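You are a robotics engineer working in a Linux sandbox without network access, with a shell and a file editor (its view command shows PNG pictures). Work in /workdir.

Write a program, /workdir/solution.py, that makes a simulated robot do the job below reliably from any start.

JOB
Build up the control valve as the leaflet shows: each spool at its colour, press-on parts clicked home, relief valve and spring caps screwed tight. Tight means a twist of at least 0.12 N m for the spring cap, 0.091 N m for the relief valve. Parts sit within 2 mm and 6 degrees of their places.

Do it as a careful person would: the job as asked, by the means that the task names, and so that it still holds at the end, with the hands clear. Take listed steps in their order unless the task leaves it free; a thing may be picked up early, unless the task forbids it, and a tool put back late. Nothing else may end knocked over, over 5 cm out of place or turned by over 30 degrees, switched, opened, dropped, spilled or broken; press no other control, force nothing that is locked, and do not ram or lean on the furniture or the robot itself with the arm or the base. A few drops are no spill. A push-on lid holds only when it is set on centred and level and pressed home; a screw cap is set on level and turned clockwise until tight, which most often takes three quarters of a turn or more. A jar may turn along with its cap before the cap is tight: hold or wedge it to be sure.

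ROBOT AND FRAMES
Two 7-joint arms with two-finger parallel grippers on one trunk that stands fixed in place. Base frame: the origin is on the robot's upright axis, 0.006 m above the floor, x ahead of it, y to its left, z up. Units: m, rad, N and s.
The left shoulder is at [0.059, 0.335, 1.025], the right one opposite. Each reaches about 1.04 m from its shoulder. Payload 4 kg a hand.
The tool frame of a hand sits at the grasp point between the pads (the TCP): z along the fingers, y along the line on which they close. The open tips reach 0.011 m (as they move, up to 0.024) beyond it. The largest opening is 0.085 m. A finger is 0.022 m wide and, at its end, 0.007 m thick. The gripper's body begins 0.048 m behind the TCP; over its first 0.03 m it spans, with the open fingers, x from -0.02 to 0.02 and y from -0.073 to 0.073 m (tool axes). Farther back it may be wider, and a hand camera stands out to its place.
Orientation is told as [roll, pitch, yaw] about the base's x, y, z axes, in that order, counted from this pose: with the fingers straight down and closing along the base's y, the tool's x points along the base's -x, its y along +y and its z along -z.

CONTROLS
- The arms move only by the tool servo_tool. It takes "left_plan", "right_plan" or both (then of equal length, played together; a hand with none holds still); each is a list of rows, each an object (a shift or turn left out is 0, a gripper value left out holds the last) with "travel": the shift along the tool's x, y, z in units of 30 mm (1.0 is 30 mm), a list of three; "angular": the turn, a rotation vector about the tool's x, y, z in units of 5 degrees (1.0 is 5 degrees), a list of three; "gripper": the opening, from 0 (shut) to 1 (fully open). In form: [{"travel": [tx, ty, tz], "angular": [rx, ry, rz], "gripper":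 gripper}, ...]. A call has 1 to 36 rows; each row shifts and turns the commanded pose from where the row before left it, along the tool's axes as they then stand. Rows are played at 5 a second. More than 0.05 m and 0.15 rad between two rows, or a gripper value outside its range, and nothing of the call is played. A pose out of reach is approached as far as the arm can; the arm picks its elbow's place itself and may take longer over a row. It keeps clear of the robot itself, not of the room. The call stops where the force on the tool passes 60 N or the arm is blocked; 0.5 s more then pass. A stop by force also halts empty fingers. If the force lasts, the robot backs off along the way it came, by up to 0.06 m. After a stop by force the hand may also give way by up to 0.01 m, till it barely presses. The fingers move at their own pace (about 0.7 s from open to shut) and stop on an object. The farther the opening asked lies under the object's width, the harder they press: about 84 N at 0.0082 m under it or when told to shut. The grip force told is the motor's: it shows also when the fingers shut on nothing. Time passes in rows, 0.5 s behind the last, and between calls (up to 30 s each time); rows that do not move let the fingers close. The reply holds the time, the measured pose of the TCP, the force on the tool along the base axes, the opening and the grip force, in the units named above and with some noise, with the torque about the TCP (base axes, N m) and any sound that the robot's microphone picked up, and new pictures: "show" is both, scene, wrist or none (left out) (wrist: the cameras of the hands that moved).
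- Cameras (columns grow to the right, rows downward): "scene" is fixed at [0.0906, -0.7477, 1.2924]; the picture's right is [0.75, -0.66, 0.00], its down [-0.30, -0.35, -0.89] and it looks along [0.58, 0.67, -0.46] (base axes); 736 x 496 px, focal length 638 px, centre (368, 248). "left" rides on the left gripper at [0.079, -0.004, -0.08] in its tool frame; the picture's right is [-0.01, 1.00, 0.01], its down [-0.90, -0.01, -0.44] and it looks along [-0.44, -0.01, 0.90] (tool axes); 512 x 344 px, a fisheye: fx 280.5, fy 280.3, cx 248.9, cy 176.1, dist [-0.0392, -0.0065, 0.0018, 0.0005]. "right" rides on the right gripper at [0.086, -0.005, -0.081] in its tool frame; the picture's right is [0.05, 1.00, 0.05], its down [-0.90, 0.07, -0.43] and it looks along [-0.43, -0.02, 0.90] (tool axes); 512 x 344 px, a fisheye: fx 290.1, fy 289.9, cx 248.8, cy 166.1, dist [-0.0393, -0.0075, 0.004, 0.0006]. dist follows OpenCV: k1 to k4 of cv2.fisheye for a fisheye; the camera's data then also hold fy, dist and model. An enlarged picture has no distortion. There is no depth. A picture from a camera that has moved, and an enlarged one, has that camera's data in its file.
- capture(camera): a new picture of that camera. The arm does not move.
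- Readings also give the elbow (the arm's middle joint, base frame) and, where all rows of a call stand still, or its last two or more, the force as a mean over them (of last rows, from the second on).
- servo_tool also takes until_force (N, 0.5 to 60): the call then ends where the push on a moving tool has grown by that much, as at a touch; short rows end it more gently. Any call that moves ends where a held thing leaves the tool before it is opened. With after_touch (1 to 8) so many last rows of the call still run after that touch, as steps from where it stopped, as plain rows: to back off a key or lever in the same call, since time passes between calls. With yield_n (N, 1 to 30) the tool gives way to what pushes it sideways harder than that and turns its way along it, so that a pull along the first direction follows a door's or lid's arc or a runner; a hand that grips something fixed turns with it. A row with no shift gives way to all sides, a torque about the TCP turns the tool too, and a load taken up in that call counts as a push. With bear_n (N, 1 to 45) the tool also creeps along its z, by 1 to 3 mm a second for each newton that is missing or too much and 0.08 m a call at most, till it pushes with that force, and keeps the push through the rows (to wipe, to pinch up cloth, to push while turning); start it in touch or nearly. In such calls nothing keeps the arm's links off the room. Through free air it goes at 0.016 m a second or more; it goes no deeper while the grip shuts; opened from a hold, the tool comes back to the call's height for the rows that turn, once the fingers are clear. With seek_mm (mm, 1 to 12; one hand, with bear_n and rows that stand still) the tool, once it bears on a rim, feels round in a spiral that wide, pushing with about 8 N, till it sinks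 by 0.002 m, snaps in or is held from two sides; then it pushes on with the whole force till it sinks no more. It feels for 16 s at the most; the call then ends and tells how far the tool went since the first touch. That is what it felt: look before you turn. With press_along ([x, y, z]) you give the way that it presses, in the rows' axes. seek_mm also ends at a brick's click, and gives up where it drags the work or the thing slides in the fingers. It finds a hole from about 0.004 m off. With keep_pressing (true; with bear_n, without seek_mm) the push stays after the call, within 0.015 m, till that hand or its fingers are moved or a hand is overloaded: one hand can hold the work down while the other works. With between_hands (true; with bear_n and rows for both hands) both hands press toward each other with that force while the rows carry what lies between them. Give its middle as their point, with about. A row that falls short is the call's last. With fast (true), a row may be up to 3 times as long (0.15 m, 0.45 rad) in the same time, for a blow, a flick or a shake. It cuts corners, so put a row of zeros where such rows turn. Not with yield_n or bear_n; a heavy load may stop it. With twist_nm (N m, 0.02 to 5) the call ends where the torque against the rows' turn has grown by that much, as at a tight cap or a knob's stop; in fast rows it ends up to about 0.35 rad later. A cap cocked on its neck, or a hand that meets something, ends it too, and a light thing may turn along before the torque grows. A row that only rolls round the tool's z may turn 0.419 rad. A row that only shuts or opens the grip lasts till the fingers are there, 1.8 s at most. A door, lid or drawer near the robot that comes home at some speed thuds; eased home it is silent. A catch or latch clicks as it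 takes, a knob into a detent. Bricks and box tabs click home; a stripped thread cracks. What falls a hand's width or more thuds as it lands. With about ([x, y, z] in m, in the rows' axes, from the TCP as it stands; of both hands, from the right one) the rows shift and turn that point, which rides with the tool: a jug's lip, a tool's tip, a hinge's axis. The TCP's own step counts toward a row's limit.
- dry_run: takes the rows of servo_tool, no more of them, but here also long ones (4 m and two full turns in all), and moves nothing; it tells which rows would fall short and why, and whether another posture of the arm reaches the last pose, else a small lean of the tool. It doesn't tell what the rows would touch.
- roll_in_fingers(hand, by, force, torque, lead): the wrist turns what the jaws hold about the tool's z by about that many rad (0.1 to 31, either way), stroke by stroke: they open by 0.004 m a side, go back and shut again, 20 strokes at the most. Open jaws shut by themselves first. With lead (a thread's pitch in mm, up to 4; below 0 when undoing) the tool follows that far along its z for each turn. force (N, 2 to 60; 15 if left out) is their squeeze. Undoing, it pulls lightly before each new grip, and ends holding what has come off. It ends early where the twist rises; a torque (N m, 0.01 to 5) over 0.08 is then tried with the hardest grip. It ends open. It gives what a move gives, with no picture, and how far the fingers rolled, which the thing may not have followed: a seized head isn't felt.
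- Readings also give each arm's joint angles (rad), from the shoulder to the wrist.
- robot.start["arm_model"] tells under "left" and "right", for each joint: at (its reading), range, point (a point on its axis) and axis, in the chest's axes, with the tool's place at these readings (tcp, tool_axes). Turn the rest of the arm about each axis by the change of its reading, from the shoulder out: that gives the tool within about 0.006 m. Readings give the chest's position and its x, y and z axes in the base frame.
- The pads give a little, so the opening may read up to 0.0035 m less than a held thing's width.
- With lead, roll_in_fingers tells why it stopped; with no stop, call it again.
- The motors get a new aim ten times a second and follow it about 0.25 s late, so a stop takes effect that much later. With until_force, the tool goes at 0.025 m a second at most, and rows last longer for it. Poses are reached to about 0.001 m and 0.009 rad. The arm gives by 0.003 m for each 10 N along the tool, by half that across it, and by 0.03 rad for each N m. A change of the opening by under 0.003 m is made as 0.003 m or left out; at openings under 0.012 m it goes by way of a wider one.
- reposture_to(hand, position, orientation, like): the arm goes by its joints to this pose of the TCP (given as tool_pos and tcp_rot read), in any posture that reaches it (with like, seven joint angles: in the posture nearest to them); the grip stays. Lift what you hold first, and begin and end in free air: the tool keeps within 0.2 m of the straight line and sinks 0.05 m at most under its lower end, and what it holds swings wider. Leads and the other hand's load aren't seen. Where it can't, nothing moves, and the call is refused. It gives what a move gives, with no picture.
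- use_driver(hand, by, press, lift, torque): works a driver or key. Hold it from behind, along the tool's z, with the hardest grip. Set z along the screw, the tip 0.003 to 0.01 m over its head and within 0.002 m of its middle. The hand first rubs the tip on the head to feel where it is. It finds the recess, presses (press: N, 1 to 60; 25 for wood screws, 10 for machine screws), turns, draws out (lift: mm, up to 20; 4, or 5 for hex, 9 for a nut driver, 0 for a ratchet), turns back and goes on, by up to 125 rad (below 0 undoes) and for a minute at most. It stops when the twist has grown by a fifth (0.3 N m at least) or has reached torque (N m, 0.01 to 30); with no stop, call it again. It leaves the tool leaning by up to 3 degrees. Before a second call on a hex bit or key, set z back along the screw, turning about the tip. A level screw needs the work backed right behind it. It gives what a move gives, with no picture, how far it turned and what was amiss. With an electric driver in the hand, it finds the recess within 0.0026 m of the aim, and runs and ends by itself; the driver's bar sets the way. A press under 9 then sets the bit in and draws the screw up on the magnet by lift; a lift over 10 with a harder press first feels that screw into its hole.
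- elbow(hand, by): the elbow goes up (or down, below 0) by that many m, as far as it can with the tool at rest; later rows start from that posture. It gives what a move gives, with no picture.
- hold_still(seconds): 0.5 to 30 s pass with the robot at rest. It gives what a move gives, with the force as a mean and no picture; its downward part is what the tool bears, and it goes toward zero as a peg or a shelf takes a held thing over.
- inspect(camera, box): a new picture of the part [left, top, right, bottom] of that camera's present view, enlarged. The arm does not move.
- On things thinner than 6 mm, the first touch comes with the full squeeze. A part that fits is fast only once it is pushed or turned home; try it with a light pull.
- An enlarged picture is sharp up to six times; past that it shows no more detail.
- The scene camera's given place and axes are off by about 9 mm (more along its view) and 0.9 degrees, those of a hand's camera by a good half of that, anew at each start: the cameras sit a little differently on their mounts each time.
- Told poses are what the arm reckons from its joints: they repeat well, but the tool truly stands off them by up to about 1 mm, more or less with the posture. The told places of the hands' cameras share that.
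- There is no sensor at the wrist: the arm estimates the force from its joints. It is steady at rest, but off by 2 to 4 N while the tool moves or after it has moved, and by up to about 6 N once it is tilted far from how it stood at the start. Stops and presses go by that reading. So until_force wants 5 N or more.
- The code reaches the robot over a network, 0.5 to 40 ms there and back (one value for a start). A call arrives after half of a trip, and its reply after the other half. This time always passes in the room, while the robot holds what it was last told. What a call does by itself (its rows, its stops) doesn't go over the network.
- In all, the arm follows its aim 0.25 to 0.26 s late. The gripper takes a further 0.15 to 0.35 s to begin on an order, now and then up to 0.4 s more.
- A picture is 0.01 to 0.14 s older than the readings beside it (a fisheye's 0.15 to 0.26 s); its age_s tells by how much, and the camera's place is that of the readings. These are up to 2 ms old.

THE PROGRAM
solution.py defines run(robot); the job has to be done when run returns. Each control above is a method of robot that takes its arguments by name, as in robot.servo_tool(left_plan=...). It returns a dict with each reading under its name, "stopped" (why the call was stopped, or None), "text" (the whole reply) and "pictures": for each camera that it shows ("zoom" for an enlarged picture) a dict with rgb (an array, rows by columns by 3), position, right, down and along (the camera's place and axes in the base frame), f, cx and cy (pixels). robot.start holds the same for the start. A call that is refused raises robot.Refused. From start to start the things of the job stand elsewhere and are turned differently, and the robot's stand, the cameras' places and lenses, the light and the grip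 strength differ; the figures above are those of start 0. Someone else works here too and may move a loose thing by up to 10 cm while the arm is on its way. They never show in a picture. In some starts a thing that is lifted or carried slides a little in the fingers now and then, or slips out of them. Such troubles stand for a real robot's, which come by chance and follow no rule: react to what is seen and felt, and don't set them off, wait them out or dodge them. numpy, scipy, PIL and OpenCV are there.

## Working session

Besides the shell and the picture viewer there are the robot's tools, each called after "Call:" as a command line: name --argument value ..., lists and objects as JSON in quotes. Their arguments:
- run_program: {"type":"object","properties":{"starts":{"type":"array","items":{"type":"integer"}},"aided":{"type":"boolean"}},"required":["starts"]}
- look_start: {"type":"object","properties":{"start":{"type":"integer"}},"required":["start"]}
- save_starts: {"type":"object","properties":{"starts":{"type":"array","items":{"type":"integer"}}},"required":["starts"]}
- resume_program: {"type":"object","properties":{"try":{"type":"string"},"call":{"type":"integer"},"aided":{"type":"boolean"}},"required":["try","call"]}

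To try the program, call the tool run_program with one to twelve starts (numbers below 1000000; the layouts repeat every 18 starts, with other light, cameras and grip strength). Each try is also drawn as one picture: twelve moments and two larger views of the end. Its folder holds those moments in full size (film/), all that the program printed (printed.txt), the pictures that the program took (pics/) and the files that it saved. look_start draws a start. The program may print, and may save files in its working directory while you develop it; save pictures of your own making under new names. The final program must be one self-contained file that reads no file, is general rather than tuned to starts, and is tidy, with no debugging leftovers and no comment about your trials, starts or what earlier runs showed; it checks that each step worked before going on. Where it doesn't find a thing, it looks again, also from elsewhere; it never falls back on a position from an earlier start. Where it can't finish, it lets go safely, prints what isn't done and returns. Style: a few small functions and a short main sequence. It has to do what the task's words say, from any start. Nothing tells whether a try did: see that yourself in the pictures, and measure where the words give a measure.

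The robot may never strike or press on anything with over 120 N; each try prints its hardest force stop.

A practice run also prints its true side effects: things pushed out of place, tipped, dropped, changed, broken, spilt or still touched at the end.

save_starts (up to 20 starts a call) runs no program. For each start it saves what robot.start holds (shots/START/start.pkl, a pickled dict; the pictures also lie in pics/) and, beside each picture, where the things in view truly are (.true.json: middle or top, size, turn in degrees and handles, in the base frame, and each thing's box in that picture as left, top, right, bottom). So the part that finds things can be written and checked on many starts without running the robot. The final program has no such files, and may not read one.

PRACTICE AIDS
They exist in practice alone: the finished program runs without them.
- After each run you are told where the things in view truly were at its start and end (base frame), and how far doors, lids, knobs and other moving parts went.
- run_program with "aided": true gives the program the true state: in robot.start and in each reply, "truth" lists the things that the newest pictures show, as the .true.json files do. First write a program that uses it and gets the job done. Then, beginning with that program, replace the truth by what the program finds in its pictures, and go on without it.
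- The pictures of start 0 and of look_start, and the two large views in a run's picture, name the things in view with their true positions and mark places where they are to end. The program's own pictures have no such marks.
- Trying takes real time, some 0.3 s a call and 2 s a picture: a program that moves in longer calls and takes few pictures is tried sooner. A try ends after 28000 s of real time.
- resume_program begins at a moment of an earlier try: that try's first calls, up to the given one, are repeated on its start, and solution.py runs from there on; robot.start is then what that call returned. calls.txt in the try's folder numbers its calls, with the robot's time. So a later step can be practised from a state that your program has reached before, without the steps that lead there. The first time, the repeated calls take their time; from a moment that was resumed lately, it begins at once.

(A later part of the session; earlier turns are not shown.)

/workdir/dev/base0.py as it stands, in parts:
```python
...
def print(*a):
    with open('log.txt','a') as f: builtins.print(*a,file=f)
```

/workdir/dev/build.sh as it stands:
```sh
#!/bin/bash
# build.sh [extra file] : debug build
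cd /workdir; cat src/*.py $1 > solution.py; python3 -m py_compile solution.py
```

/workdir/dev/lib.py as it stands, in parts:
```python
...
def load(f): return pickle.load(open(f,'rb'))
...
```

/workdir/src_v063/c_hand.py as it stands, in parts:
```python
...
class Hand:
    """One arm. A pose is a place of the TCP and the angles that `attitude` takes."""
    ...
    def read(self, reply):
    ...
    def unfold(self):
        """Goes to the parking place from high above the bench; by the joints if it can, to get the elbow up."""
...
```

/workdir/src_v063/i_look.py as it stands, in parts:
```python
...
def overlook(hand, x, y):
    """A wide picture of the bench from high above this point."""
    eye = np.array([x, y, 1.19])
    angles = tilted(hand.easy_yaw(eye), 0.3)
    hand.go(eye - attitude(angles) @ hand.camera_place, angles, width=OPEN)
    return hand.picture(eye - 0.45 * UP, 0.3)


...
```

Call:
run_program --starts '[148,149,150,151,152,153,154,155,156,157,158,159]'

```text
start 148: the program ran to its end; ended at 1397 s after 545 calls; force stops 0; side effects: none; picture: runs/063_start148/film.png
truly, at the start (base frame, m): red-collared spool middle [0.669, 0.228, 0.808], turned 7.0 degrees; centring spring middle [0.562, 0.417, 0.746], turned 116.0 degrees; yellow-collared spool middle [0.673, 0.336, 0.808], turned 116.0 degrees; centring spring middle [0.826, 0.373, 0.746], turned 51.0 degrees; blue-collared spool middle [0.671, 0.282, 0.808], turned -20.0 degrees; centring spring middle [0.586, 0.248, 0.746], turned -47.0 degrees; port plug middle [0.58, -0.187, 0.745], turned -144.0 degrees; port plug middle [0.621, -0.31, 0.745], turned 57.0 degrees; relief valve middle [0.668, 0.174, 0.812], turned -154.0 degrees; tamper cap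 middle [0.393, -0.281, 0.743], turned 164.0 degrees; spool seal middle [0.553, 0.345, 0.738], turned 17.0 degrees; spool seal middle [0.474, 0.092, 0.738], turned -133.0 degrees; spool seal middle [0.41, -0.086, 0.738], turned -43.0 degrees; spring retainer middle [0.669, -0.025, 0.739], turned 174.0 degrees; spring retainer middle [0.467, -0.035, 0.739], turned 68.0 degrees; spring retainer middle [0.396, -0.322, 0.739], turned -61.0 degrees
truly, at the end (base frame, m): red-collared spool middle [0.587, 0.033, 0.829], turned 7.0 degrees; centring spring middle [0.573, -0.092, 0.877], turned 112.0 degrees; yellow-collared spool middle [0.58, -0.03, 0.829], turned 117.0 degrees; centring spring middle [0.587, 0.032, 0.877], turned 52.0 degrees; blue-collared spool middle [0.573, -0.092, 0.829], turned -22.0 degrees; centring spring middle [0.58, -0.03, 0.877], turned -51.0 degrees; port plug middle [0.555, 0.068, 0.85], turned -129.0 degrees; port plug middle [0.54, -0.057, 0.85], turned -3.0 degrees; relief valve middle [0.594, 0.095, 0.844], turned -18.0 degrees; tamper cap middle [0.594, 0.095, 0.872], turned 166.0 degrees; spool seal middle [0.579, -0.03, 0.851], turned 79.0 degrees; spool seal middle [0.587, 0.033, 0.851], turned -115.0 degrees; spool seal middle [0.572, -0.092, 0.851], turned -45.0 degrees; spring retainer middle [0.58, -0.03, 0.898], turned 53.0 degrees; spring retainer middle [0.573, -0.092, 0.898], turned -62.0 degrees; spring cap middle [0.572, -0.092, 0.879], turned -89.0 degrees
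spring: it does not show on the bench
The valve is built up.

start 149: the program ran to its end; ended at 1306 s after 498 calls; force stops 0; side effects: none; picture: runs/063_start149/film.png
truly, at the start (base frame, m): blue-collared spool middle [0.65, 0.54, 0.819], turned 30.0 degrees; centring spring middle [0.543, 0.458, 0.762], turned -91.0 degrees; yellow-collared spool middle [0.658, 0.491, 0.819], turned 167.0 degrees; centring spring middle [0.613, -0.156, 0.762], turned -160.0 degrees; red-collared spool middle [0.667, 0.441, 0.819], turned -113.0 degrees; centring spring middle [0.606, -0.237, 0.762], turned 62.0 degrees; port plug middle [0.565, 0.17, 0.761], turned 41.0 degrees; port plug middle [0.558, -0.191, 0.761], turned 9.0 degrees; relief valve middle [0.675, 0.392, 0.823], turned 137.0 degrees; tamper cap middle [0.753, 0.18, 0.759], turned 92.0 degrees; spool seal middle [0.572, -0.085, 0.754], turned -89.0 degrees; spool seal middle [0.69, 0.187, 0.754], turned -87.0 degrees; spool seal middle [0.422, 0.361, 0.754], turned 83.0 degrees; spring retainer middle [0.515, -0.069, 0.755], turned -87.0 degrees; spring retainer middle [0.693, 0.309, 0.755], turned 30.0 degrees; spring retainer middle [0.723, -0.251, 0.755], turned -38.0 degrees
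truly, at the end (base frame, m): blue-collared spool middle [0.637, 0.139, 0.839], turned 29.0 degrees; centring spring middle [0.655, 0.024, 0.884], turned -90.0 degrees; yellow-collared spool middle [0.646, 0.082, 0.839], turned 167.0 degrees; centring spring middle [0.647, 0.082, 0.884], turned -160.0 degrees; red-collared spool middle [0.655, 0.024, 0.839], turned 173.0 degrees; centring spring middle [0.637, 0.139, 0.884], turned 31.0 degrees; port plug middle [0.599, 0.163, 0.858], turned -34.0 degrees; port plug middle [0.618, 0.048, 0.858], turned -52.0 degrees; tamper cap middle [0.628, 0.197, 0.879], turned 92.0 degrees; spool seal middle [0.655, 0.025, 0.86], turned -103.0 degrees; spool seal middle [0.637, 0.14, 0.86], turned -11.0 degrees; spool seal middle [0.646, 0.082, 0.86], turned 116.0 degrees; spring retainer middle [0.655, 0.024, 0.903], turned -42.0 degrees; spring retainer middle [0.637, 0.139, 0.903], turned -38.0 degrees; spring cap middle [0.655, 0.025, 0.885], turned 82.0 degrees; spring cap middle [0.637, 0.14, 0.885], turned 86.0 degrees
The valve is built up.

start 150: the program ran to its end; ended at 1310 s after 515 calls; force stops 0; side effects: none; picture: runs/063_start150/film.png
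truly, at the start (base frame, m): blue-collared spool middle [0.691, 0.279, 0.799], turned -56.0 degrees; centring spring middle [0.501, -0.313, 0.744], turned -130.0 degrees; yellow-collared spool middle [0.616, 0.22, 0.799], turned -127.0 degrees; centring spring middle [0.457, -0.315, 0.744], turned 36.0 degrees; red-collared spool middle [0.654, 0.25, 0.799], turned 158.0 degrees; centring spring middle [0.556, -0.013, 0.744], turned 29.0 degrees; port plug middle [0.603, -0.453, 0.743], turned -19.0 degrees; port plug middle [0.6, 0.351, 0.743], turned 142.0 degrees; relief valve middle [0.578, 0.19, 0.803], turned 58.0 degrees; tamper cap middle [0.673, 0.38, 0.741], turned 45.0 degrees; spool seal middle [0.503, -0.055, 0.737], turned -58.0 degrees; spool seal middle [0.558, -0.159, 0.737], turned 152.0 degrees; spool seal middle [0.5, 0.07, 0.737], turned -17.0 degrees; spring retainer middle [0.451, -0.03, 0.738], turned 3.0 degrees; spring retainer middle [0.536, 0.381, 0.738], turned -10.0 degrees; spring retainer middle [0.847, 0.116, 0.738], turned -68.0 degrees
truly, at the end (base frame, m): blue-collared spool middle [0.647, -0.056, 0.817], turned -55.0 degrees; centring spring middle [0.647, -0.057, 0.86], turned -130.0 degrees; yellow-collared spool middle [0.644, -0.112, 0.817], turned -127.0 degrees; centring spring middle [0.64, -0.167, 0.86], turned 35.0 degrees; red-collared spool middle [0.641, -0.167, 0.817], turned 127.0 degrees; centring spring middle [0.644, -0.112, 0.86], turned -16.0 degrees; port plug middle [0.61, -0.138, 0.836], turned -79.0 degrees; port plug middle [0.617, -0.027, 0.836], turned 172.0 degrees; relief valve middle [0.65, -0.001, 0.831], turned 8.0 degrees; tamper cap middle [0.65, -0.001, 0.856], turned -14.0 degrees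; spool seal middle [0.64, -0.167, 0.837], turned -42.0 degrees; spool seal middle [0.647, -0.056, 0.837], turned 106.0 degrees; spool seal middle [0.644, -0.112, 0.837], turned -62.0 degrees; spring retainer middle [0.641, -0.167, 0.879], turned 3.0 degrees; spring retainer middle [0.644, -0.112, 0.879], turned 20.0 degrees; spring retainer middle [0.647, -0.056, 0.879], turned -68.0 degrees
The valve is built up.

start 151: the program ran to its end; ended at 1645 s after 637 calls; force stops 0; side effects: none; picture: runs/063_start151/film.png
truly, at the start (base frame, m): red-collared spool middle [0.652, 0.167, 0.796], turned -95.0 degrees; centring spring middle [0.567, 0.208, 0.743], turned 43.0 degrees; yellow-collared spool middle [0.635, 0.211, 0.796], turned 151.0 degrees; centring spring middle [0.456, -0.355, 0.743], turned -147.0 degrees; blue-collared spool middle [0.668, 0.124, 0.796], turned 120.0 degrees; centring spring middle [0.545, 0.305, 0.743], turned 63.0 degrees; port plug middle [0.774, 0.34, 0.741], turned -167.0 degrees; port plug middle [0.42, -0.278, 0.741], turned -180.0 degrees; relief valve middle [0.685, 0.08, 0.8], turned -78.0 degrees; tamper cap middle [0.393, -0.028, 0.74], turned -44.0 degrees; spool seal middle [0.453, -0.404, 0.735], turned -70.0 degrees; spool seal middle [0.448, 0.028, 0.735], turned 32.0 degrees; spool seal middle [0.365, -0.059, 0.735], turned 66.0 degrees; spring retainer middle [0.38, -0.195, 0.736], turned 30.0 degrees; spring retainer middle [0.643, 0.329, 0.736], turned 140.0 degrees; spring retainer middle [0.466, -0.006, 0.736], turned 143.0 degrees
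truly, at the end (base frame, m): red-collared spool middle [0.55, -0.018, 0.814], turned -94.0 degrees; centring spring middle [0.55, -0.018, 0.856], turned 53.0 degrees; yellow-collared spool middle [0.537, -0.07, 0.814], turned 154.0 degrees; centring spring middle [0.525, -0.123, 0.856], turned -143.0 degrees; blue-collared spool middle [0.525, -0.123, 0.814], turned 120.0 degrees; centring spring middle [0.538, -0.07, 0.856], turned 70.0 degrees; port plug middle [0.526, 0.016, 0.832], turned 163.0 degrees; port plug middle [0.501, -0.09, 0.832], turned -119.0 degrees; relief valve middle [0.562, 0.035, 0.827], turned -94.0 degrees; tamper cap middle [0.562, 0.035, 0.852], turned -59.0 degrees; spool seal middle [0.55, -0.018, 0.834], turned -43.0 degrees; spool seal middle [0.537, -0.07, 0.834], turned -49.0 degrees; spool seal middle [0.525, -0.123, 0.834], turned 72.0 degrees; spring retainer middle [0.537, -0.07, 0.874], turned 6.0 degrees; spring retainer middle [0.525, -0.123, 0.874], turned 140.0 degrees; spring retainer middle [0.55, -0.018, 0.874], turned 150.0 degrees
blue spool: it came loose in the fingers
blue spool: it slipped out of the fingers
yellow spool: it slipped out of the fingers
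retainer: the fingers did not close on it
spring cap: it slipped out of the fingers
The valve is built up.

start 152: the program ran to its end; ended at 1287 s after 509 calls; force stops 0; side effects: none; picture: runs/063_start152/film.png
truly, at the start (base frame, m): red-collared spool middle [0.629, 0.214, 0.807], turned -123.0 degrees; centring spring middle [0.431, -0.318, 0.747], turned -177.0 degrees; yellow-collared spool middle [0.667, 0.312, 0.807], turned -39.0 degrees; centring spring middle [0.545, 0.075, 0.747], turned 122.0 degrees; blue-collared spool middle [0.648, 0.263, 0.807], turned -117.0 degrees; centring spring middle [0.497, -0.449, 0.747], turned 167.0 degrees; port plug middle [0.526, 0.174, 0.746], turned 83.0 degrees; port plug middle [0.491, -0.352, 0.746], turned 173.0 degrees; relief valve middle [0.61, 0.165, 0.811], turned -116.0 degrees; tamper cap middle [0.55, -0.047, 0.744], turned 73.0 degrees; spool seal middle [0.521, 0.221, 0.739], turned 71.0 degrees; spool seal middle [0.442, -0.18, 0.739], turned 23.0 degrees; spool seal middle [0.612, -0.246, 0.739], turned 74.0 degrees; spring retainer middle [0.475, -0.053, 0.74], turned -116.0 degrees; spring retainer middle [0.708, -0.105, 0.74], turned 150.0 degrees; spring retainer middle [0.484, 0.034, 0.74], turned -27.0 degrees
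truly, at the end (base frame, m): red-collared spool middle [0.626, -0.043, 0.827], turned -123.0 degrees; centring spring middle [0.617, -0.103, 0.874], turned -177.0 degrees; yellow-collared spool middle [0.617, -0.103, 0.827], turned -38.0 degrees; centring spring middle [0.626, -0.043, 0.874], turned 92.0 degrees; blue-collared spool middle [0.608, -0.162, 0.827], turned -102.0 degrees; centring spring middle [0.608, -0.163, 0.874], turned 165.0 degrees; port plug middle [0.578, -0.127, 0.847], turned 68.0 degrees; port plug middle [0.597, -0.007, 0.847], turned 143.0 degrees; relief valve middle [0.635, 0.017, 0.842], turned -81.0 degrees; tamper cap middle [0.635, 0.017, 0.869], turned 88.0 degrees; spool seal middle [0.617, -0.103, 0.849], turned 68.0 degrees; spool seal middle [0.608, -0.162, 0.849], turned 19.0 degrees; spring retainer middle [0.617, -0.103, 0.894], turned -116.0 degrees; spring retainer middle [0.608, -0.162, 0.894], turned -26.0 degrees; spring cap middle [0.626, -0.043, 0.876], turned 142.0 degrees; spring cap middle [0.608, -0.162, 0.876], turned 154.0 degrees
The valve is built up.

start 153: the program ran to its end; ended at 1361 s after 546 calls; force stops 0; side effects: none; picture: runs/063_start153/film.png
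truly, at the start (base frame, m): blue-collared spool middle [0.707, 0.202, 0.817], turned 79.0 degrees; centring spring middle [0.65, 0.369, 0.762], turned 19.0 degrees; yellow-collared spool middle [0.708, 0.154, 0.817], turned 47.0 degrees; centring spring middle [0.547, 0.252, 0.762], turned -120.0 degrees; red-collared spool middle [0.705, 0.25, 0.817], turned -24.0 degrees; centring spring middle [0.394, -0.162, 0.762], turned -22.0 degrees; port plug middle [0.62, -0.278, 0.76], turned 158.0 degrees; port plug middle [0.48, 0.213, 0.76], turned 5.0 degrees; relief valve middle [0.709, 0.106, 0.82], turned 85.0 degrees; tamper cap middle [0.477, 0.014, 0.759], turned 87.0 degrees; spool seal middle [0.465, -0.058, 0.754], turned 171.0 degrees; spool seal middle [0.582, -0.417, 0.754], turned 133.0 degrees; spool seal middle [0.451, 0.072, 0.754], turned -31.0 degrees; spring retainer middle [0.448, 0.175, 0.755], turned -160.0 degrees; spring retainer middle [0.538, 0.108, 0.755], turned -124.0 degrees; spring retainer middle [0.539, -0.209, 0.755], turned -165.0 degrees
truly, at the end (base frame, m): blue-collared spool middle [0.612, 0.022, 0.835], turned 77.0 degrees; centring spring middle [0.612, 0.022, 0.878], turned 16.0 degrees; yellow-collared spool middle [0.604, -0.034, 0.835], turned 47.0 degrees; centring spring middle [0.604, -0.034, 0.878], turned -121.0 degrees; red-collared spool middle [0.596, -0.089, 0.835], turned -24.0 degrees; centring spring middle [0.596, -0.089, 0.878], turned -10.0 degrees; port plug middle [0.568, -0.057, 0.854], turned 68.0 degrees; port plug middle [0.584, 0.054, 0.854], turned 20.0 degrees; relief valve middle [0.62, 0.077, 0.848], turned -95.0 degrees; tamper cap middle [0.62, 0.077, 0.874], turned 72.0 degrees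; spool seal middle [0.603, -0.034, 0.855], turned 131.0 degrees; spool seal middle [0.612, 0.021, 0.855], turned 179.0 degrees; spool seal middle [0.595, -0.089, 0.855], turned -16.0 degrees; spring retainer middle [0.604, -0.034, 0.897], turned -161.0 degrees; spring retainer middle [0.612, 0.022, 0.897], turned 176.0 degrees; spring retainer middle [0.596, -0.089, 0.897], turned -164.0 degrees
spring: the fingers did not close on it
The valve is built up.

start 154: the program ran to its end; ended at 1332 s after 538 calls; force stops 0; side effects: none; picture: runs/063_start154/film.png
truly, at the start (base frame, m): blue-collared spool middle [0.648, 0.285, 0.814], turned -102.0 degrees; centring spring middle [0.356, 0.316, 0.758], turned -112.0 degrees; yellow-collared spool middle [0.605, 0.372, 0.814], turned -161.0 degrees; centring spring middle [0.491, -0.276, 0.758], turned -57.0 degrees; red-collared spool middle [0.626, 0.329, 0.814], turned 89.0 degrees; centring spring middle [0.498, -0.411, 0.758], turned -92.0 degrees; port plug middle [0.465, 0.107, 0.757], turned -106.0 degrees; port plug middle [0.472, -0.088, 0.757], turned -72.0 degrees; relief valve middle [0.669, 0.241, 0.818], turned -124.0 degrees; tamper cap middle [0.408, 0.185, 0.756], turned 153.0 degrees; spool seal middle [0.349, 0.167, 0.751], turned 40.0 degrees; spool seal middle [0.731, -0.335, 0.751], turned -62.0 degrees; spool seal middle [0.798, -0.318, 0.751], turned 174.0 degrees; spring retainer middle [0.45, 0.226, 0.752], turned -78.0 degrees; spring retainer middle [0.675, -0.017, 0.752], turned 0.0 degrees; spring retainer middle [0.41, 0.066, 0.752], turned 135.0 degrees
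truly, at the end (base frame, m): blue-collared spool middle [0.568, -0.007, 0.832], turned -102.0 degrees; centring spring middle [0.568, -0.008, 0.876], turned -111.0 degrees; yellow-collared spool middle [0.578, -0.063, 0.832], turned -161.0 degrees; centring spring middle [0.588, -0.118, 0.876], turned -57.0 degrees; red-collared spool middle [0.589, -0.118, 0.832], turned 104.0 degrees; centring spring middle [0.579, -0.063, 0.876], turned -94.0 degrees; port plug middle [0.552, -0.096, 0.851], turned 164.0 degrees; port plug middle [0.532, 0.014, 0.851], turned -116.0 degrees; relief valve middle [0.558, 0.048, 0.846], turned 144.0 degrees; tamper cap middle [0.558, 0.048, 0.871], turned 153.0 degrees; spool seal middle [0.589, -0.118, 0.853], turned -51.0 degrees; spool seal middle [0.578, -0.063, 0.853], turned -47.0 degrees; spool seal middle [0.568, -0.007, 0.853], turned 132.0 degrees; spring retainer middle [0.578, -0.063, 0.895], turned -78.0 degrees; spring retainer middle [0.568, -0.007, 0.895], turned 0.0 degrees; spring retainer middle [0.589, -0.118, 0.895], turned 135.0 degrees
The valve is built up.

start 155: the program ran to its end; ended at 1361 s after 537 calls; force stops 0; side effects: none; picture: runs/063_start155/film.png
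truly, at the start (base frame, m): blue-collared spool middle [0.57, 0.28, 0.808], turned 55.0 degrees; centring spring middle [0.661, 0.36, 0.747], turned 167.0 degrees; yellow-collared spool middle [0.574, 0.333, 0.808], turned 103.0 degrees; centring spring middle [0.572, -0.259, 0.747], turned 89.0 degrees; red-collared spool middle [0.565, 0.227, 0.808], turned 164.0 degrees; centring spring middle [0.677, -0.167, 0.747], turned -162.0 degrees; port plug middle [0.558, -0.445, 0.746], turned -163.0 degrees; port plug middle [0.679, 0.039, 0.746], turned -41.0 degrees; relief valve middle [0.56, 0.174, 0.812], turned -76.0 degrees; tamper cap middle [0.712, -0.149, 0.744], turned 47.0 degrees; spool seal middle [0.436, 0.109, 0.739], turned -83.0 degrees; spool seal middle [0.572, -0.296, 0.739], turned 46.0 degrees; spool seal middle [0.414, 0.234, 0.739], turned 156.0 degrees; spring retainer middle [0.505, -0.034, 0.74], turned -120.0 degrees; spring retainer middle [0.57, -0.397, 0.74], turned 88.0 degrees; spring retainer middle [0.703, -0.038, 0.74], turned -140.0 degrees
truly, at the end (base frame, m): blue-collared spool middle [0.614, -0.032, 0.828], turned 55.0 degrees; centring spring middle [0.62, -0.094, 0.876], turned 170.0 degrees; yellow-collared spool middle [0.621, -0.094, 0.828], turned 119.0 degrees; centring spring middle [0.628, -0.155, 0.876], turned 60.0 degrees; red-collared spool middle [0.627, -0.155, 0.828], turned 164.0 degrees; port plug middle [0.589, -0.128, 0.849], turned 153.0 degrees; port plug middle [0.576, -0.006, 0.849], turned -56.0 degrees; relief valve middle [0.608, 0.029, 0.843], turned -106.0 degrees; spool seal middle [0.621, -0.094, 0.851], turned -78.0 degrees; spool seal middle [0.627, -0.155, 0.851], turned 75.0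 degrees; spool seal middle [0.614, -0.033, 0.851], turned 138.0 degrees; spring retainer middle [0.621, -0.094, 0.896], turned -165.0 degrees; spring retainer middle [0.627, -0.155, 0.896], turned 119.0 degrees; spring cap middle [0.614, -0.033, 0.878], turned -134.0 degrees; spring cap middle [0.627, -0.155, 0.878], turned -79.0 degrees; spring cap middle [0.621, -0.094, 0.878], turned 135.0 degrees
spring cap: the fingers did not close on it
The valve is built up.

start 156: the program ran to its end; ended at 1281 s after 502 calls; force stops 0; side effects: none; picture: runs/063_start156/film.png
truly, at the start (base frame, m): red-collared spool middle [0.673, 0.342, 0.802], turned -54.0 degrees; centring spring middle [0.608, -0.213, 0.747], turned -101.0 degrees; yellow-collared spool middle [0.676, 0.294, 0.802], turned 87.0 degrees; centring spring middle [0.558, -0.34, 0.747], turned 80.0 degrees; blue-collared spool middle [0.679, 0.246, 0.802], turned 112.0 degrees; centring spring middle [0.579, -0.417, 0.747], turned -22.0 degrees; port plug middle [0.508, 0.065, 0.746], turned -37.0 degrees; port plug middle [0.631, -0.254, 0.746], turned 115.0 degrees; relief valve middle [0.682, 0.198, 0.806], turned -7.0 degrees; tamper cap middle [0.426, 0.232, 0.744], turned 13.0 degrees; spool seal middle [0.669, -0.437, 0.74], turned 71.0 degrees; spool seal middle [0.508, -0.012, 0.74], turned 90.0 degrees; spool seal middle [0.504, 0.199, 0.74], turned -51.0 degrees; spring retainer middle [0.705, -0.282, 0.74], turned 146.0 degrees; spring retainer middle [0.567, 0.149, 0.74], turned 75.0 degrees; spring retainer middle [0.578, -0.375, 0.74], turned 29.0 degrees
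truly, at the end (base frame, m): red-collared spool middle [0.658, -0.014, 0.82], turned -54.0 degrees; centring spring middle [0.672, -0.068, 0.864], turned -99.0 degrees; yellow-collared spool middle [0.671, -0.068, 0.82], turned 88.0 degrees; centring spring middle [0.658, -0.014, 0.864], turned 140.0 degrees; blue-collared spool middle [0.684, -0.122, 0.82], turned 112.0 degrees; centring spring middle [0.684, -0.122, 0.864], turned -22.0 degrees; port plug middle [0.646, -0.103, 0.839], turned -111.0 degrees; port plug middle [0.621, 0.006, 0.839], turned 115.0 degrees; relief valve middle [0.645, 0.041, 0.834], turned 136.0 degrees; tamper cap middle [0.645, 0.041, 0.859], turned 13.0 degrees; spool seal middle [0.671, -0.068, 0.841], turned 73.0 degrees; spool seal middle [0.684, -0.123, 0.841], turned 18.0 degrees; spool seal middle [0.658, -0.014, 0.841], turned -4.0 degrees; spring retainer middle [0.671, -0.068, 0.882], turned 143.0 degrees; spring retainer middle [0.658, -0.014, 0.882], turned 104.0 degrees; spring retainer middle [0.684, -0.122, 0.882], turned 29.0 degrees
The valve is built up.

start 157: the program ran to its end; ended at 1253 s after 513 calls; force stops 0; side effects: none; picture: runs/063_start157/film.png
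truly, at the start (base frame, m): blue-collared spool middle [0.472, 0.23, 0.813], turned 50.0 degrees; centring spring middle [0.39, 0.253, 0.754], turned -99.0 degrees; yellow-collared spool middle [0.476, 0.281, 0.813], turned -172.0 degrees; centring spring middle [0.467, -0.317, 0.754], turned -65.0 degrees; red-collared spool middle [0.481, 0.333, 0.813], turned -105.0 degrees; centring spring middle [0.517, -0.284, 0.754], turned 114.0 degrees; port plug middle [0.475, -0.25, 0.752], turned 86.0 degrees; port plug middle [0.369, -0.072, 0.752], turned -87.0 degrees; relief valve middle [0.467, 0.178, 0.817], turned -7.0 degrees; tamper cap middle [0.422, 0.085, 0.751], turned -78.0 degrees; spool seal middle [0.709, 0.358, 0.745], turned 83.0 degrees; spool seal middle [0.407, -0.139, 0.745], turned 103.0 degrees; spool seal middle [0.408, -0.435, 0.745], turned -11.0 degrees; spring retainer middle [0.671, -0.222, 0.747], turned -144.0 degrees; spring retainer middle [0.407, 0.042, 0.747], turned 87.0 degrees; spring retainer middle [0.53, -0.539, 0.747], turned 84.0 degrees
truly, at the end (base frame, m): blue-collared spool middle [0.559, -0.057, 0.833], turned 50.0 degrees; centring spring middle [0.56, -0.056, 0.879], turned -99.0 degrees; yellow-collared spool middle [0.563, -0.117, 0.833], turned -172.0 degrees; centring spring middle [0.566, -0.177, 0.879], turned -66.0 degrees; red-collared spool middle [0.566, -0.177, 0.833], turned -90.0 degrees; centring spring middle [0.563, -0.116, 0.879], turned 113.0 degrees; port plug middle [0.53, -0.149, 0.853], turned 11.0 degrees; port plug middle [0.523, -0.029, 0.853], turned -57.0 degrees; relief valve middle [0.556, 0.003, 0.847], turned -95.0 degrees; tamper cap middle [0.556, 0.003, 0.874], turned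 -78.0 degrees; spool seal middle [0.559, -0.057, 0.854], turned 82.0 degrees; spool seal middle [0.566, -0.177, 0.854], turned 120.0 degrees; spool seal middle [0.563, -0.117, 0.854], turned -12.0 degrees; spring retainer middle [0.563, -0.117, 0.899], turned -144.0 degrees; spring retainer middle [0.566, -0.177, 0.899], turned 87.0 degrees; spring retainer middle [0.559, -0.057, 0.899], turned 84.0 degrees
The valve is built up.

start 158: the program ran to its end; ended at 1323 s after 529 calls; force stops 0; side effects: none; picture: runs/063_start158/film.png
truly, at the start (base frame, m): blue-collared spool middle [0.647, 0.198, 0.801], turned 76.0 degrees; centring spring middle [0.426, -0.354, 0.746], turned 31.0 degrees; yellow-collared spool middle [0.649, 0.15, 0.801], turned -156.0 degrees; centring spring middle [0.458, -0.229, 0.746], turned 173.0 degrees; red-collared spool middle [0.65, 0.102, 0.801], turned 53.0 degrees; centring spring middle [0.422, -0.094, 0.746], turned -134.0 degrees; port plug middle [0.48, -0.018, 0.745], turned -97.0 degrees; port plug middle [0.479, -0.338, 0.745], turned -33.0 degrees; relief valve middle [0.651, 0.054, 0.805], turned 99.0 degrees; tamper cap middle [0.438, -0.443, 0.743], turned -29.0 degrees; spool seal middle [0.444, 0.251, 0.738], turned -158.0 degrees; spool seal middle [0.539, -0.474, 0.738], turned 173.0 degrees; spool seal middle [0.485, -0.179, 0.738], turned -104.0 degrees; spring retainer middle [0.533, 0.057, 0.739], turned -64.0 degrees; spring retainer middle [0.643, -0.501, 0.739], turned -126.0 degrees; spring retainer middle [0.415, -0.035, 0.739], turned -59.0 degrees
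truly, at the end (base frame, m): blue-collared spool middle [0.581, -0.134, 0.819], turned 76.0 degrees; centring spring middle [0.582, -0.189, 0.862], turned 32.0 degrees; yellow-collared spool middle [0.582, -0.189, 0.819], turned -141.0 degrees; centring spring middle [0.581, -0.134, 0.862], turned 173.0 degrees; red-collared spool middle [0.583, -0.245, 0.819], turned 52.0 degrees; centring spring middle [0.583, -0.245, 0.862], turned -149.0 degrees; port plug middle [0.551, -0.218, 0.838], turned 158.0 degrees; port plug middle [0.548, -0.107, 0.838], turned -63.0 degrees; relief valve middle [0.579, -0.078, 0.832], turned 41.0 degrees; tamper cap middle [0.579, -0.078, 0.857], turned -29.0 degrees; spool seal middle [0.582, -0.189, 0.839], turned -158.0 degrees; spool seal middle [0.583, -0.245, 0.839], turned 122.0 degrees; spool seal middle [0.581, -0.134, 0.839], turned -155.0 degrees; spring retainer middle [0.583, -0.245, 0.88], turned -64.0 degrees; spring retainer middle [0.581, -0.134, 0.88], turned -126.0 degrees; spring retainer middle [0.582, -0.189, 0.88], turned -59.0 degrees
The valve is built up.

start 159: the program ran to its end; ended at 1539 s after 595 calls; force stops 0; side effects: none; picture: runs/063_start159/film.png
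truly, at the start (base frame, m): blue-collared spool middle [0.645, 0.214, 0.807], turned 112.0 degrees; centring spring middle [0.621, -0.408, 0.749], turned 69.0 degrees; yellow-collared spool middle [0.645, 0.163, 0.807], turned 64.0 degrees; centring spring middle [0.571, 0.007, 0.749], turned -125.0 degrees; red-collared spool middle [0.645, 0.113, 0.807], turned -24.0 degrees; centring spring middle [0.655, -0.031, 0.749], turned 31.0 degrees; port plug middle [0.542, -0.053, 0.747], turned 39.0 degrees; port plug middle [0.487, -0.342, 0.747], turned 164.0 degrees; relief valve middle [0.644, 0.062, 0.811], turned 13.0 degrees; tamper cap middle [0.564, -0.425, 0.746], turned -10.0 degrees; spool seal middle [0.753, -0.26, 0.741], turned -62.0 degrees; spool seal middle [0.502, -0.49, 0.741], turned -83.0 degrees; spool seal middle [0.51, -0.288, 0.741], turned -124.0 degrees; spring retainer middle [0.616, -0.348, 0.742], turned 86.0 degrees; spring retainer middle [0.466, 0.028, 0.742], turned 158.0 degrees; spring retainer middle [0.71, 0.057, 0.742], turned 1.0 degrees
truly, at the end (base frame, m): blue-collared spool middle [0.617, -0.123, 0.826], turned 128.0 degrees; centring spring middle [0.629, -0.24, 0.872], turned 70.0 degrees; yellow-collared spool middle [0.623, -0.181, 0.826], turned 65.0 degrees; centring spring middle [0.623, -0.182, 0.872], turned -139.0 degrees; red-collared spool middle [0.629, -0.24, 0.826], turned -24.0 degrees; centring spring middle [0.617, -0.123, 0.872], turned -39.0 degrees; port plug middle [0.58, -0.097, 0.846], turned -36.0 degrees; port plug middle [0.592, -0.214, 0.846], turned 104.0 degrees; relief valve middle [0.61, -0.064, 0.84], turned -45.0 degrees; tamper cap middle [0.61, -0.064, 0.867], turned -110.0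 degrees; spool seal middle [0.617, -0.123, 0.847], turned -135.0 degrees; spool seal middle [0.629, -0.24, 0.847], turned -132.0 degrees; spool seal middle [0.623, -0.181, 0.847], turned -79.0 degrees; spring retainer middle [0.629, -0.24, 0.891], turned 88.0 degrees; spring retainer middle [0.623, -0.181, 0.891], turned 157.0 degrees; spring cap middle [0.617, -0.123, 0.874], turned 77.0 degrees
tamper cap: it slipped out of the fingers
seal: the fingers did not close on it
The valve is built up.
```

```bash
cd /workdir && ls runs/063_start148 runs/063_start148/film && cat dev/crop.py && python3 -c "
import cv2,glob
for f in sorted(glob.glob('runs/063_start148/film/*.png'))[-4:]+['runs/063_start148/film.png']: print(f,cv2.imread(f).shape)"
```

```text
runs/063_start148:
calls.txt
film
film.png
pics
printed.txt
solution.py

runs/063_start148/film:
00_0s.png
01_40s.png
02_90s.png
03_147s.png
04_208s.png
05_337s.png
06_473s.png
07_742s.png
08_869s.png
09_1017s.png
10_1254s.png
11_1397s.png
import sys,glob,json,cv2,numpy as np
sys.path.insert(0,'/workdir/dev'); from mont import mont
# crop.py RUN x y z half [n last pictures]
d='/workdir/runs/'+sys.argv[1]; P=np.array(sys.argv[2:5],float); half=float(sys.argv[5]); ims=[]
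for f in sorted(glob.glob(d+'/pics/*_zoom.json'))[-8:]:
    c=json.load(open(f)); v=P-c['position']; z=v@c['along']; u=c['cx']+c['f']*(v@c['right'])/z; w=c['cy']+c['f']*(v@c['down'])/z; h=c['f']*half/z; k=150/h
    ims.append(cv2.warpAffine(cv2.imread(f[:-4]+'png'),np.array([[k,0,150-k*u],[0,k,150-k*w]]),(300,300),flags=cv2.INTER_CUBIC))
mont(ims,'/workdir/tmp/m.png',4,300,300)
runs/063_start148/film/08_869s.png (400, 640, 3)
runs/063_start148/film/09_1017s.png (400, 640, 3)
runs/063_start148/film/10_1254s.png (400, 640, 3)
runs/063_start148/film/11_1397s.png (400, 640, 3)
runs/063_start148/film.png (1000, 1280, 3)
```

View /workdir/runs/063_start151/film.png

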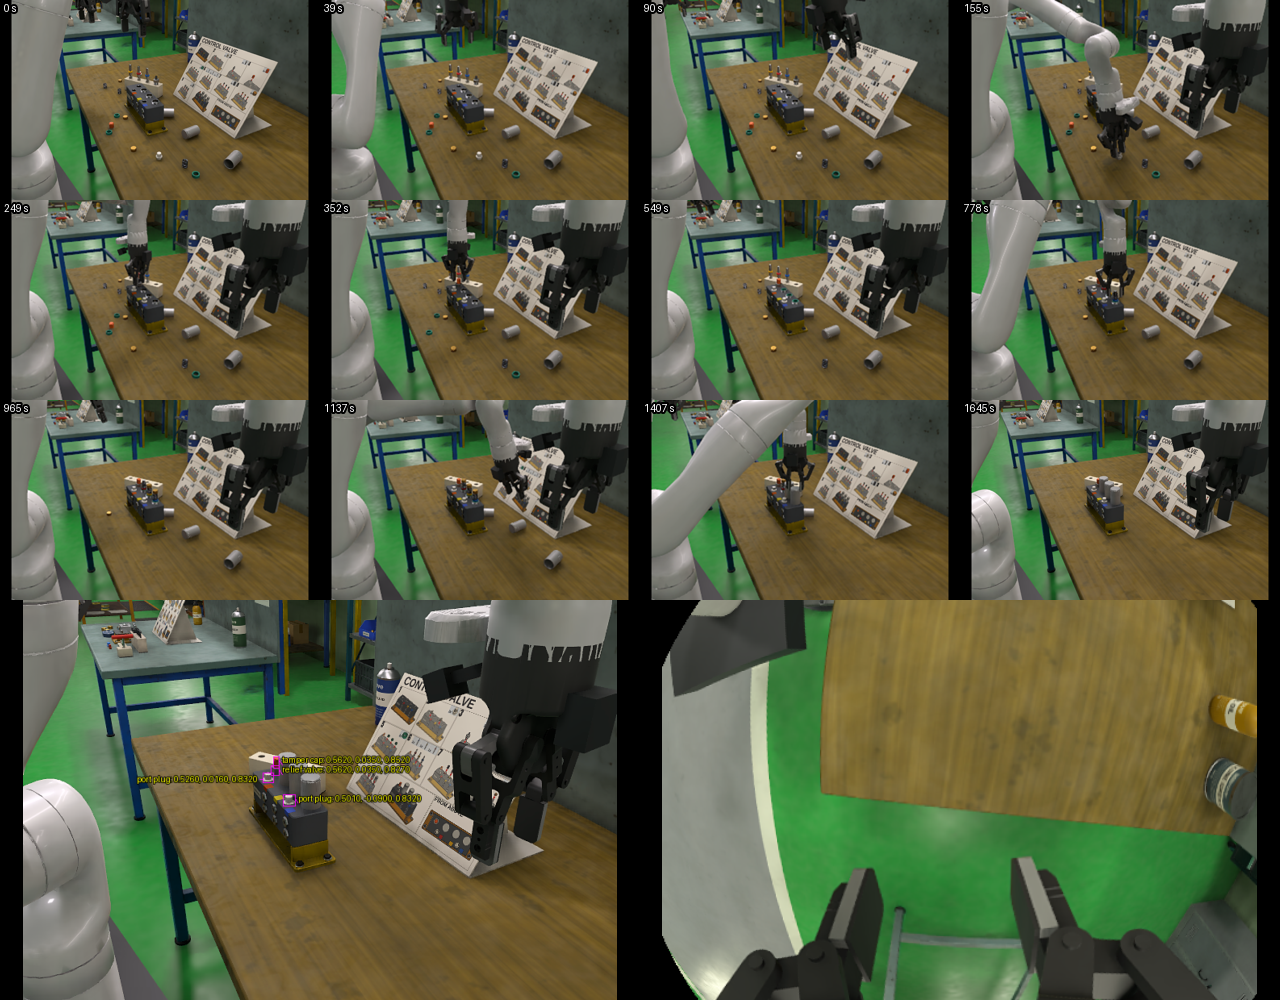

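```bash
cd /workdir && ls runs/063_start148/pics | head -8; cat > dev/ends.py <<'EOF'
import glob,json,cv2,numpy as np,sys
def ends(run,B):
    ims=[]
    for s,(x,y,z,txt) in B.items():
        d=f'/workdir/runs/{run}_start{s}'; P=np.array([x,y,z])
        def crop(c,im,half,k0=1,off=(0,0),size=(300,260)):
            v=P-c['position']; zz=v@c['along']; u=(c['cx']+c['f']*(v@c['right'])/zz)*k0+off[0]; w=(c['cy']+c['f']*(v@c['down'])/zz)*k0+off[1]; k=size[0]/2/(c['f']*half/zz*k0)
            return cv2.warpAffine(im,np.array([[k,0,size[0]/2-k*u],[0,k,size[1]/2-k*w]]),size,flags=cv2.INTER_CUBIC)
        sc=sorted(glob.glob(d+'/pics/*scene.json')) or ['/workdir/start0/pics/000_scene.json']
        a=crop(json.load(open(sc[0])),cv2.imread(sorted(glob.glob(d+'/film/11_*'))[0]),0.16,400/496,(23,0))
        f=sorted(glob.glob(d+'/pics/*zoom.json'))[0]; b=crop(json.load(open(f)),cv2.imread(f[:-4]+'png'),0.12,size=(220,260))
        im=np.hstack([a,b]); cv2.putText(im,f'{s} spools from relief end: {txt}',(4,14),0,0.5,(255,255,0),1); ims.append(im)
    while len(ims)%3: ims.append(ims[0]*0)
    cv2.imwrite('/workdir/tmp/m.png',np.vstack([np.hstack(ims[i:i+3]) for i in range(0,len(ims),3)]))
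EOF
python3 - <<'EOF'
exec(open('/workdir/dev/ends.py').read())
ends('063',{148:(.58,-.01,.85,'RYB'),149:(.646,.1,.86,'BYR'),150:(.644,-.09,.84,'BYR'),151:(.537,-.05,.83,'RYB'),152:(.617,-.08,.85,'RYB'),153:(.604,-.01,.85,'BYR'),154:(.578,-.04,.85,'BYR'),155:(.62,-.07,.85,'BYR'),156:(.67,-.05,.84,'RYB'),157:(.563,-.1,.85,'BYR'),158:(.582,-.17,.84,'BYR'),159:(.623,-.16,.85,'BYR')})
EOF
```

```text
000_left.json
000_left.png
000_right.json
000_right.png
000_scene.json
000_scene.png
001_right.json
001_right.png
```

View /workdir/tmp/m.png

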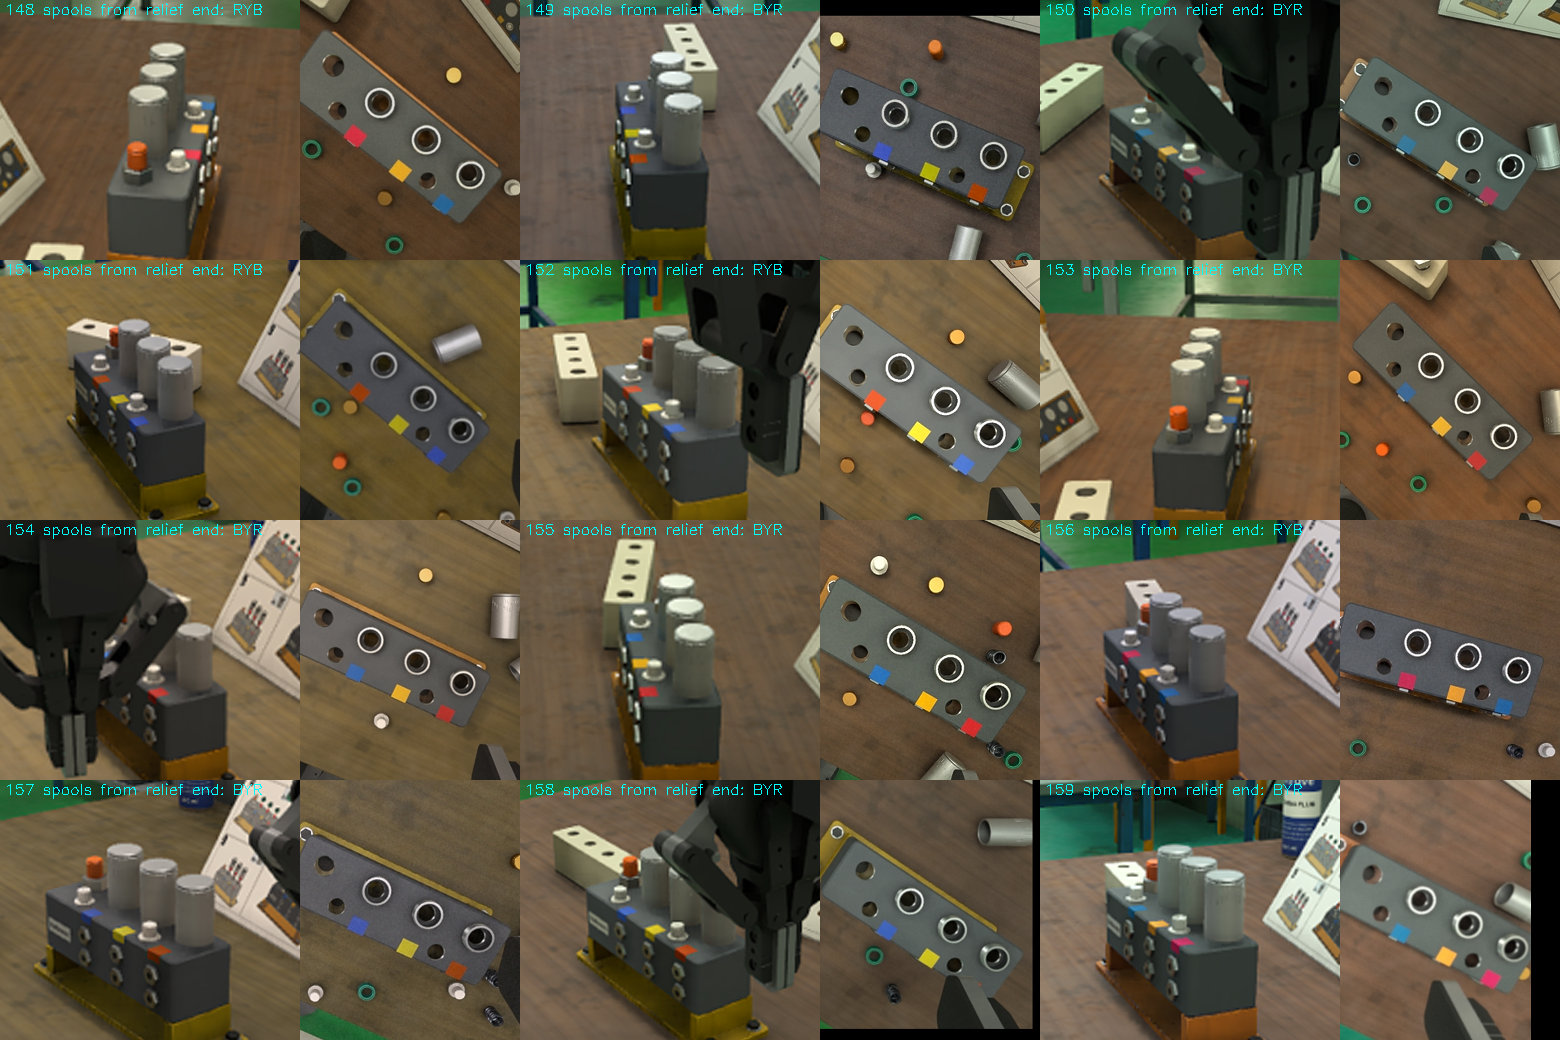

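```bash
cd /workdir && cat > tmp/x_end.py <<'EOF'


def run(robot):
    robot = Spy(robot)
    hand = Hand(robot, "right"); hand.unfold(); T = {}
    for x, y in ((0.6, -0.1), (0.7, 0.0)):
        overlook(hand, x, y)
        T.update({(t['name'], *t['centre']): t for t in DBG.get('truth', [])})
    for t in sorted(T.values(), key=lambda t: t['name']):
        if 'cap' in t['name'] or 'plug' in t['name'] or 'valve' in t['name']: print(t['name'], t['centre'], t['foot_top_z'], t['tilt'])
EOF
dev/build.sh tmp/x_end.py
```

```text
(no output)
```

Call:
resume_program --try "063_start150" --call 515 --aided true

```text
start 150: the program ran to its end; ended at 1320 s after 6 calls; force stops 0; side effects: none; picture: runs/064_start150/film.png
truly, at the start (base frame, m): blue-collared spool middle [0.691, 0.279, 0.799], turned -56.0 degrees; centring spring middle [0.501, -0.313, 0.744], turned -130.0 degrees; yellow-collared spool middle [0.616, 0.22, 0.799], turned -127.0 degrees; centring spring middle [0.457, -0.315, 0.744], turned 36.0 degrees; red-collared spool middle [0.654, 0.25, 0.799], turned 158.0 degrees; centring spring middle [0.556, -0.013, 0.744], turned 29.0 degrees; port plug middle [0.603, -0.453, 0.743], turned -19.0 degrees; port plug middle [0.6, 0.351, 0.743], turned 142.0 degrees; relief valve middle [0.578, 0.19, 0.803], turned 58.0 degrees; tamper cap middle [0.673, 0.38, 0.741], turned 45.0 degrees; spool seal middle [0.503, -0.055, 0.737], turned -58.0 degrees; spool seal middle [0.558, -0.159, 0.737], turned 152.0 degrees; spool seal middle [0.5, 0.07, 0.737], turned -17.0 degrees; spring retainer middle [0.451, -0.03, 0.738], turned 3.0 degrees; spring retainer middle [0.536, 0.381, 0.738], turned -10.0 degrees; spring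 retainer middle [0.847, 0.116, 0.738], turned -68.0 degrees
truly, at the end (base frame, m): blue-collared spool middle [0.647, -0.056, 0.817], turned -55.0 degrees; centring spring middle [0.647, -0.057, 0.86], turned -130.0 degrees; yellow-collared spool middle [0.644, -0.112, 0.817], turned -127.0 degrees; centring spring middle [0.64, -0.167, 0.86], turned 35.0 degrees; red-collared spool middle [0.641, -0.167, 0.817], turned 127.0 degrees; centring spring middle [0.644, -0.112, 0.86], turned -16.0 degrees; port plug middle [0.61, -0.138, 0.836], turned -79.0 degrees; port plug middle [0.617, -0.027, 0.836], turned 172.0 degrees; relief valve middle [0.65, -0.001, 0.831], turned 8.0 degrees; tamper cap middle [0.65, -0.001, 0.856], turned -14.0 degrees; spool seal middle [0.64, -0.167, 0.837], turned -42.0 degrees; spool seal middle [0.647, -0.056, 0.837], turned 106.0 degrees; spool seal middle [0.644, -0.112, 0.837], turned -62.0 degrees; spring retainer middle [0.641, -0.167, 0.879], turned 3.0 degrees; spring retainer middle [0.644, -0.112, 0.879], turned 20.0 degrees; spring retainer middle [0.647, -0.056, 0.879], turned -68.0 degrees
port plug [0.61, -0.138, 0.836] [0.825, 0.847] 0
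port plug [0.617, -0.027, 0.836] [0.825, 0.847] 0
relief valve [0.65, -0.001, 0.831] [0.8, 0.861] 0
tamper cap [0.65, -0.001, 0.856] [0.846, 0.865] 0
```

Call:
resume_program --try "063_start154" --call 538 --aided true

```text
start 154: the program ran to its end; ended at 1341 s after 6 calls; force stops 0; side effects: none; picture: runs/065_start154/film.png
truly, at the start (base frame, m): blue-collared spool middle [0.648, 0.285, 0.814], turned -102.0 degrees; centring spring middle [0.356, 0.316, 0.758], turned -112.0 degrees; yellow-collared spool middle [0.605, 0.372, 0.814], turned -161.0 degrees; centring spring middle [0.491, -0.276, 0.758], turned -57.0 degrees; red-collared spool middle [0.626, 0.329, 0.814], turned 89.0 degrees; centring spring middle [0.498, -0.411, 0.758], turned -92.0 degrees; port plug middle [0.465, 0.107, 0.757], turned -106.0 degrees; port plug middle [0.472, -0.088, 0.757], turned -72.0 degrees; relief valve middle [0.669, 0.241, 0.818], turned -124.0 degrees; tamper cap middle [0.408, 0.185, 0.756], turned 153.0 degrees; spool seal middle [0.349, 0.167, 0.751], turned 40.0 degrees; spool seal middle [0.731, -0.335, 0.751], turned -62.0 degrees; spool seal middle [0.798, -0.318, 0.751], turned 174.0 degrees; spring retainer middle [0.45, 0.226, 0.752], turned -78.0 degrees; spring retainer middle [0.675, -0.017, 0.752], turned 0.0 degrees; spring retainer middle [0.41, 0.066, 0.752], turned 135.0 degrees
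truly, at the end (base frame, m): blue-collared spool middle [0.568, -0.007, 0.832], turned -102.0 degrees; centring spring middle [0.568, -0.008, 0.876], turned -111.0 degrees; yellow-collared spool middle [0.578, -0.063, 0.832], turned -161.0 degrees; centring spring middle [0.588, -0.118, 0.876], turned -57.0 degrees; red-collared spool middle [0.589, -0.118, 0.832], turned 104.0 degrees; centring spring middle [0.579, -0.063, 0.876], turned -94.0 degrees; port plug middle [0.552, -0.096, 0.851], turned 164.0 degrees; port plug middle [0.532, 0.014, 0.851], turned -116.0 degrees; relief valve middle [0.558, 0.048, 0.846], turned 144.0 degrees; tamper cap middle [0.558, 0.048, 0.871], turned 153.0 degrees; spool seal middle [0.589, -0.118, 0.853], turned -51.0 degrees; spool seal middle [0.578, -0.063, 0.853], turned -47.0 degrees; spool seal middle [0.568, -0.007, 0.853], turned 132.0 degrees; spring retainer middle [0.578, -0.063, 0.895], turned -78.0 degrees; spring retainer middle [0.568, -0.007, 0.895], turned 0.0 degrees; spring retainer middle [0.589, -0.118, 0.895], turned 135.0 degrees
port plug [0.552, -0.096, 0.851] [0.84, 0.862] 0
port plug [0.532, 0.014, 0.851] [0.84, 0.862] 0
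relief valve [0.558, 0.048, 0.846] [0.815, 0.877] 0
tamper cap [0.558, 0.048, 0.871] [0.862, 0.881] 0
```

Call:
resume_program --try "063_start158" --call 529 --aided true

```text
start 158: the program ran to its end; ended at 1332 s after 7 calls; force stops 0; side effects: none; picture: runs/066_start158/film.png
truly, at the start (base frame, m): blue-collared spool middle [0.647, 0.198, 0.801], turned 76.0 degrees; centring spring middle [0.426, -0.354, 0.746], turned 31.0 degrees; yellow-collared spool middle [0.649, 0.15, 0.801], turned -156.0 degrees; centring spring middle [0.458, -0.229, 0.746], turned 173.0 degrees; red-collared spool middle [0.65, 0.102, 0.801], turned 53.0 degrees; centring spring middle [0.422, -0.094, 0.746], turned -134.0 degrees; port plug middle [0.48, -0.018, 0.745], turned -97.0 degrees; port plug middle [0.479, -0.338, 0.745], turned -33.0 degrees; relief valve middle [0.651, 0.054, 0.805], turned 99.0 degrees; tamper cap middle [0.438, -0.443, 0.743], turned -29.0 degrees; spool seal middle [0.444, 0.251, 0.738], turned -158.0 degrees; spool seal middle [0.539, -0.474, 0.738], turned 173.0 degrees; spool seal middle [0.485, -0.179, 0.738], turned -104.0 degrees; spring retainer middle [0.533, 0.057, 0.739], turned -64.0 degrees; spring retainer middle [0.643, -0.501, 0.739], turned -126.0 degrees; spring retainer middle [0.415, -0.035, 0.739], turned -59.0 degrees
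truly, at the end (base frame, m): blue-collared spool middle [0.581, -0.134, 0.819], turned 76.0 degrees; centring spring middle [0.582, -0.189, 0.862], turned 32.0 degrees; yellow-collared spool middle [0.582, -0.189, 0.819], turned -141.0 degrees; centring spring middle [0.581, -0.134, 0.862], turned 173.0 degrees; red-collared spool middle [0.583, -0.245, 0.819], turned 52.0 degrees; centring spring middle [0.583, -0.245, 0.862], turned -149.0 degrees; port plug middle [0.551, -0.218, 0.838], turned 158.0 degrees; port plug middle [0.548, -0.107, 0.838], turned -63.0 degrees; relief valve middle [0.579, -0.078, 0.832], turned 41.0 degrees; tamper cap middle [0.579, -0.078, 0.857], turned -29.0 degrees; spool seal middle [0.582, -0.189, 0.839], turned -158.0 degrees; spool seal middle [0.583, -0.245, 0.839], turned 122.0 degrees; spool seal middle [0.581, -0.134, 0.839], turned -155.0 degrees; spring retainer middle [0.583, -0.245, 0.88], turned -64.0 degrees; spring retainer middle [0.581, -0.134, 0.88], turned -126.0 degrees; spring retainer middle [0.582, -0.189, 0.88], turned -59.0 degrees
port plug [0.551, -0.218, 0.838] [0.827, 0.849] 0
port plug [0.548, -0.107, 0.838] [0.827, 0.849] 0
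relief valve [0.579, -0.078, 0.832] [0.802, 0.863] 0
tamper cap [0.579, -0.078, 0.857] [0.848, 0.867] 0
```

```bash
cd /workdir && cp tmp/final_v063.py solution.py
```

```text
(no output)
```

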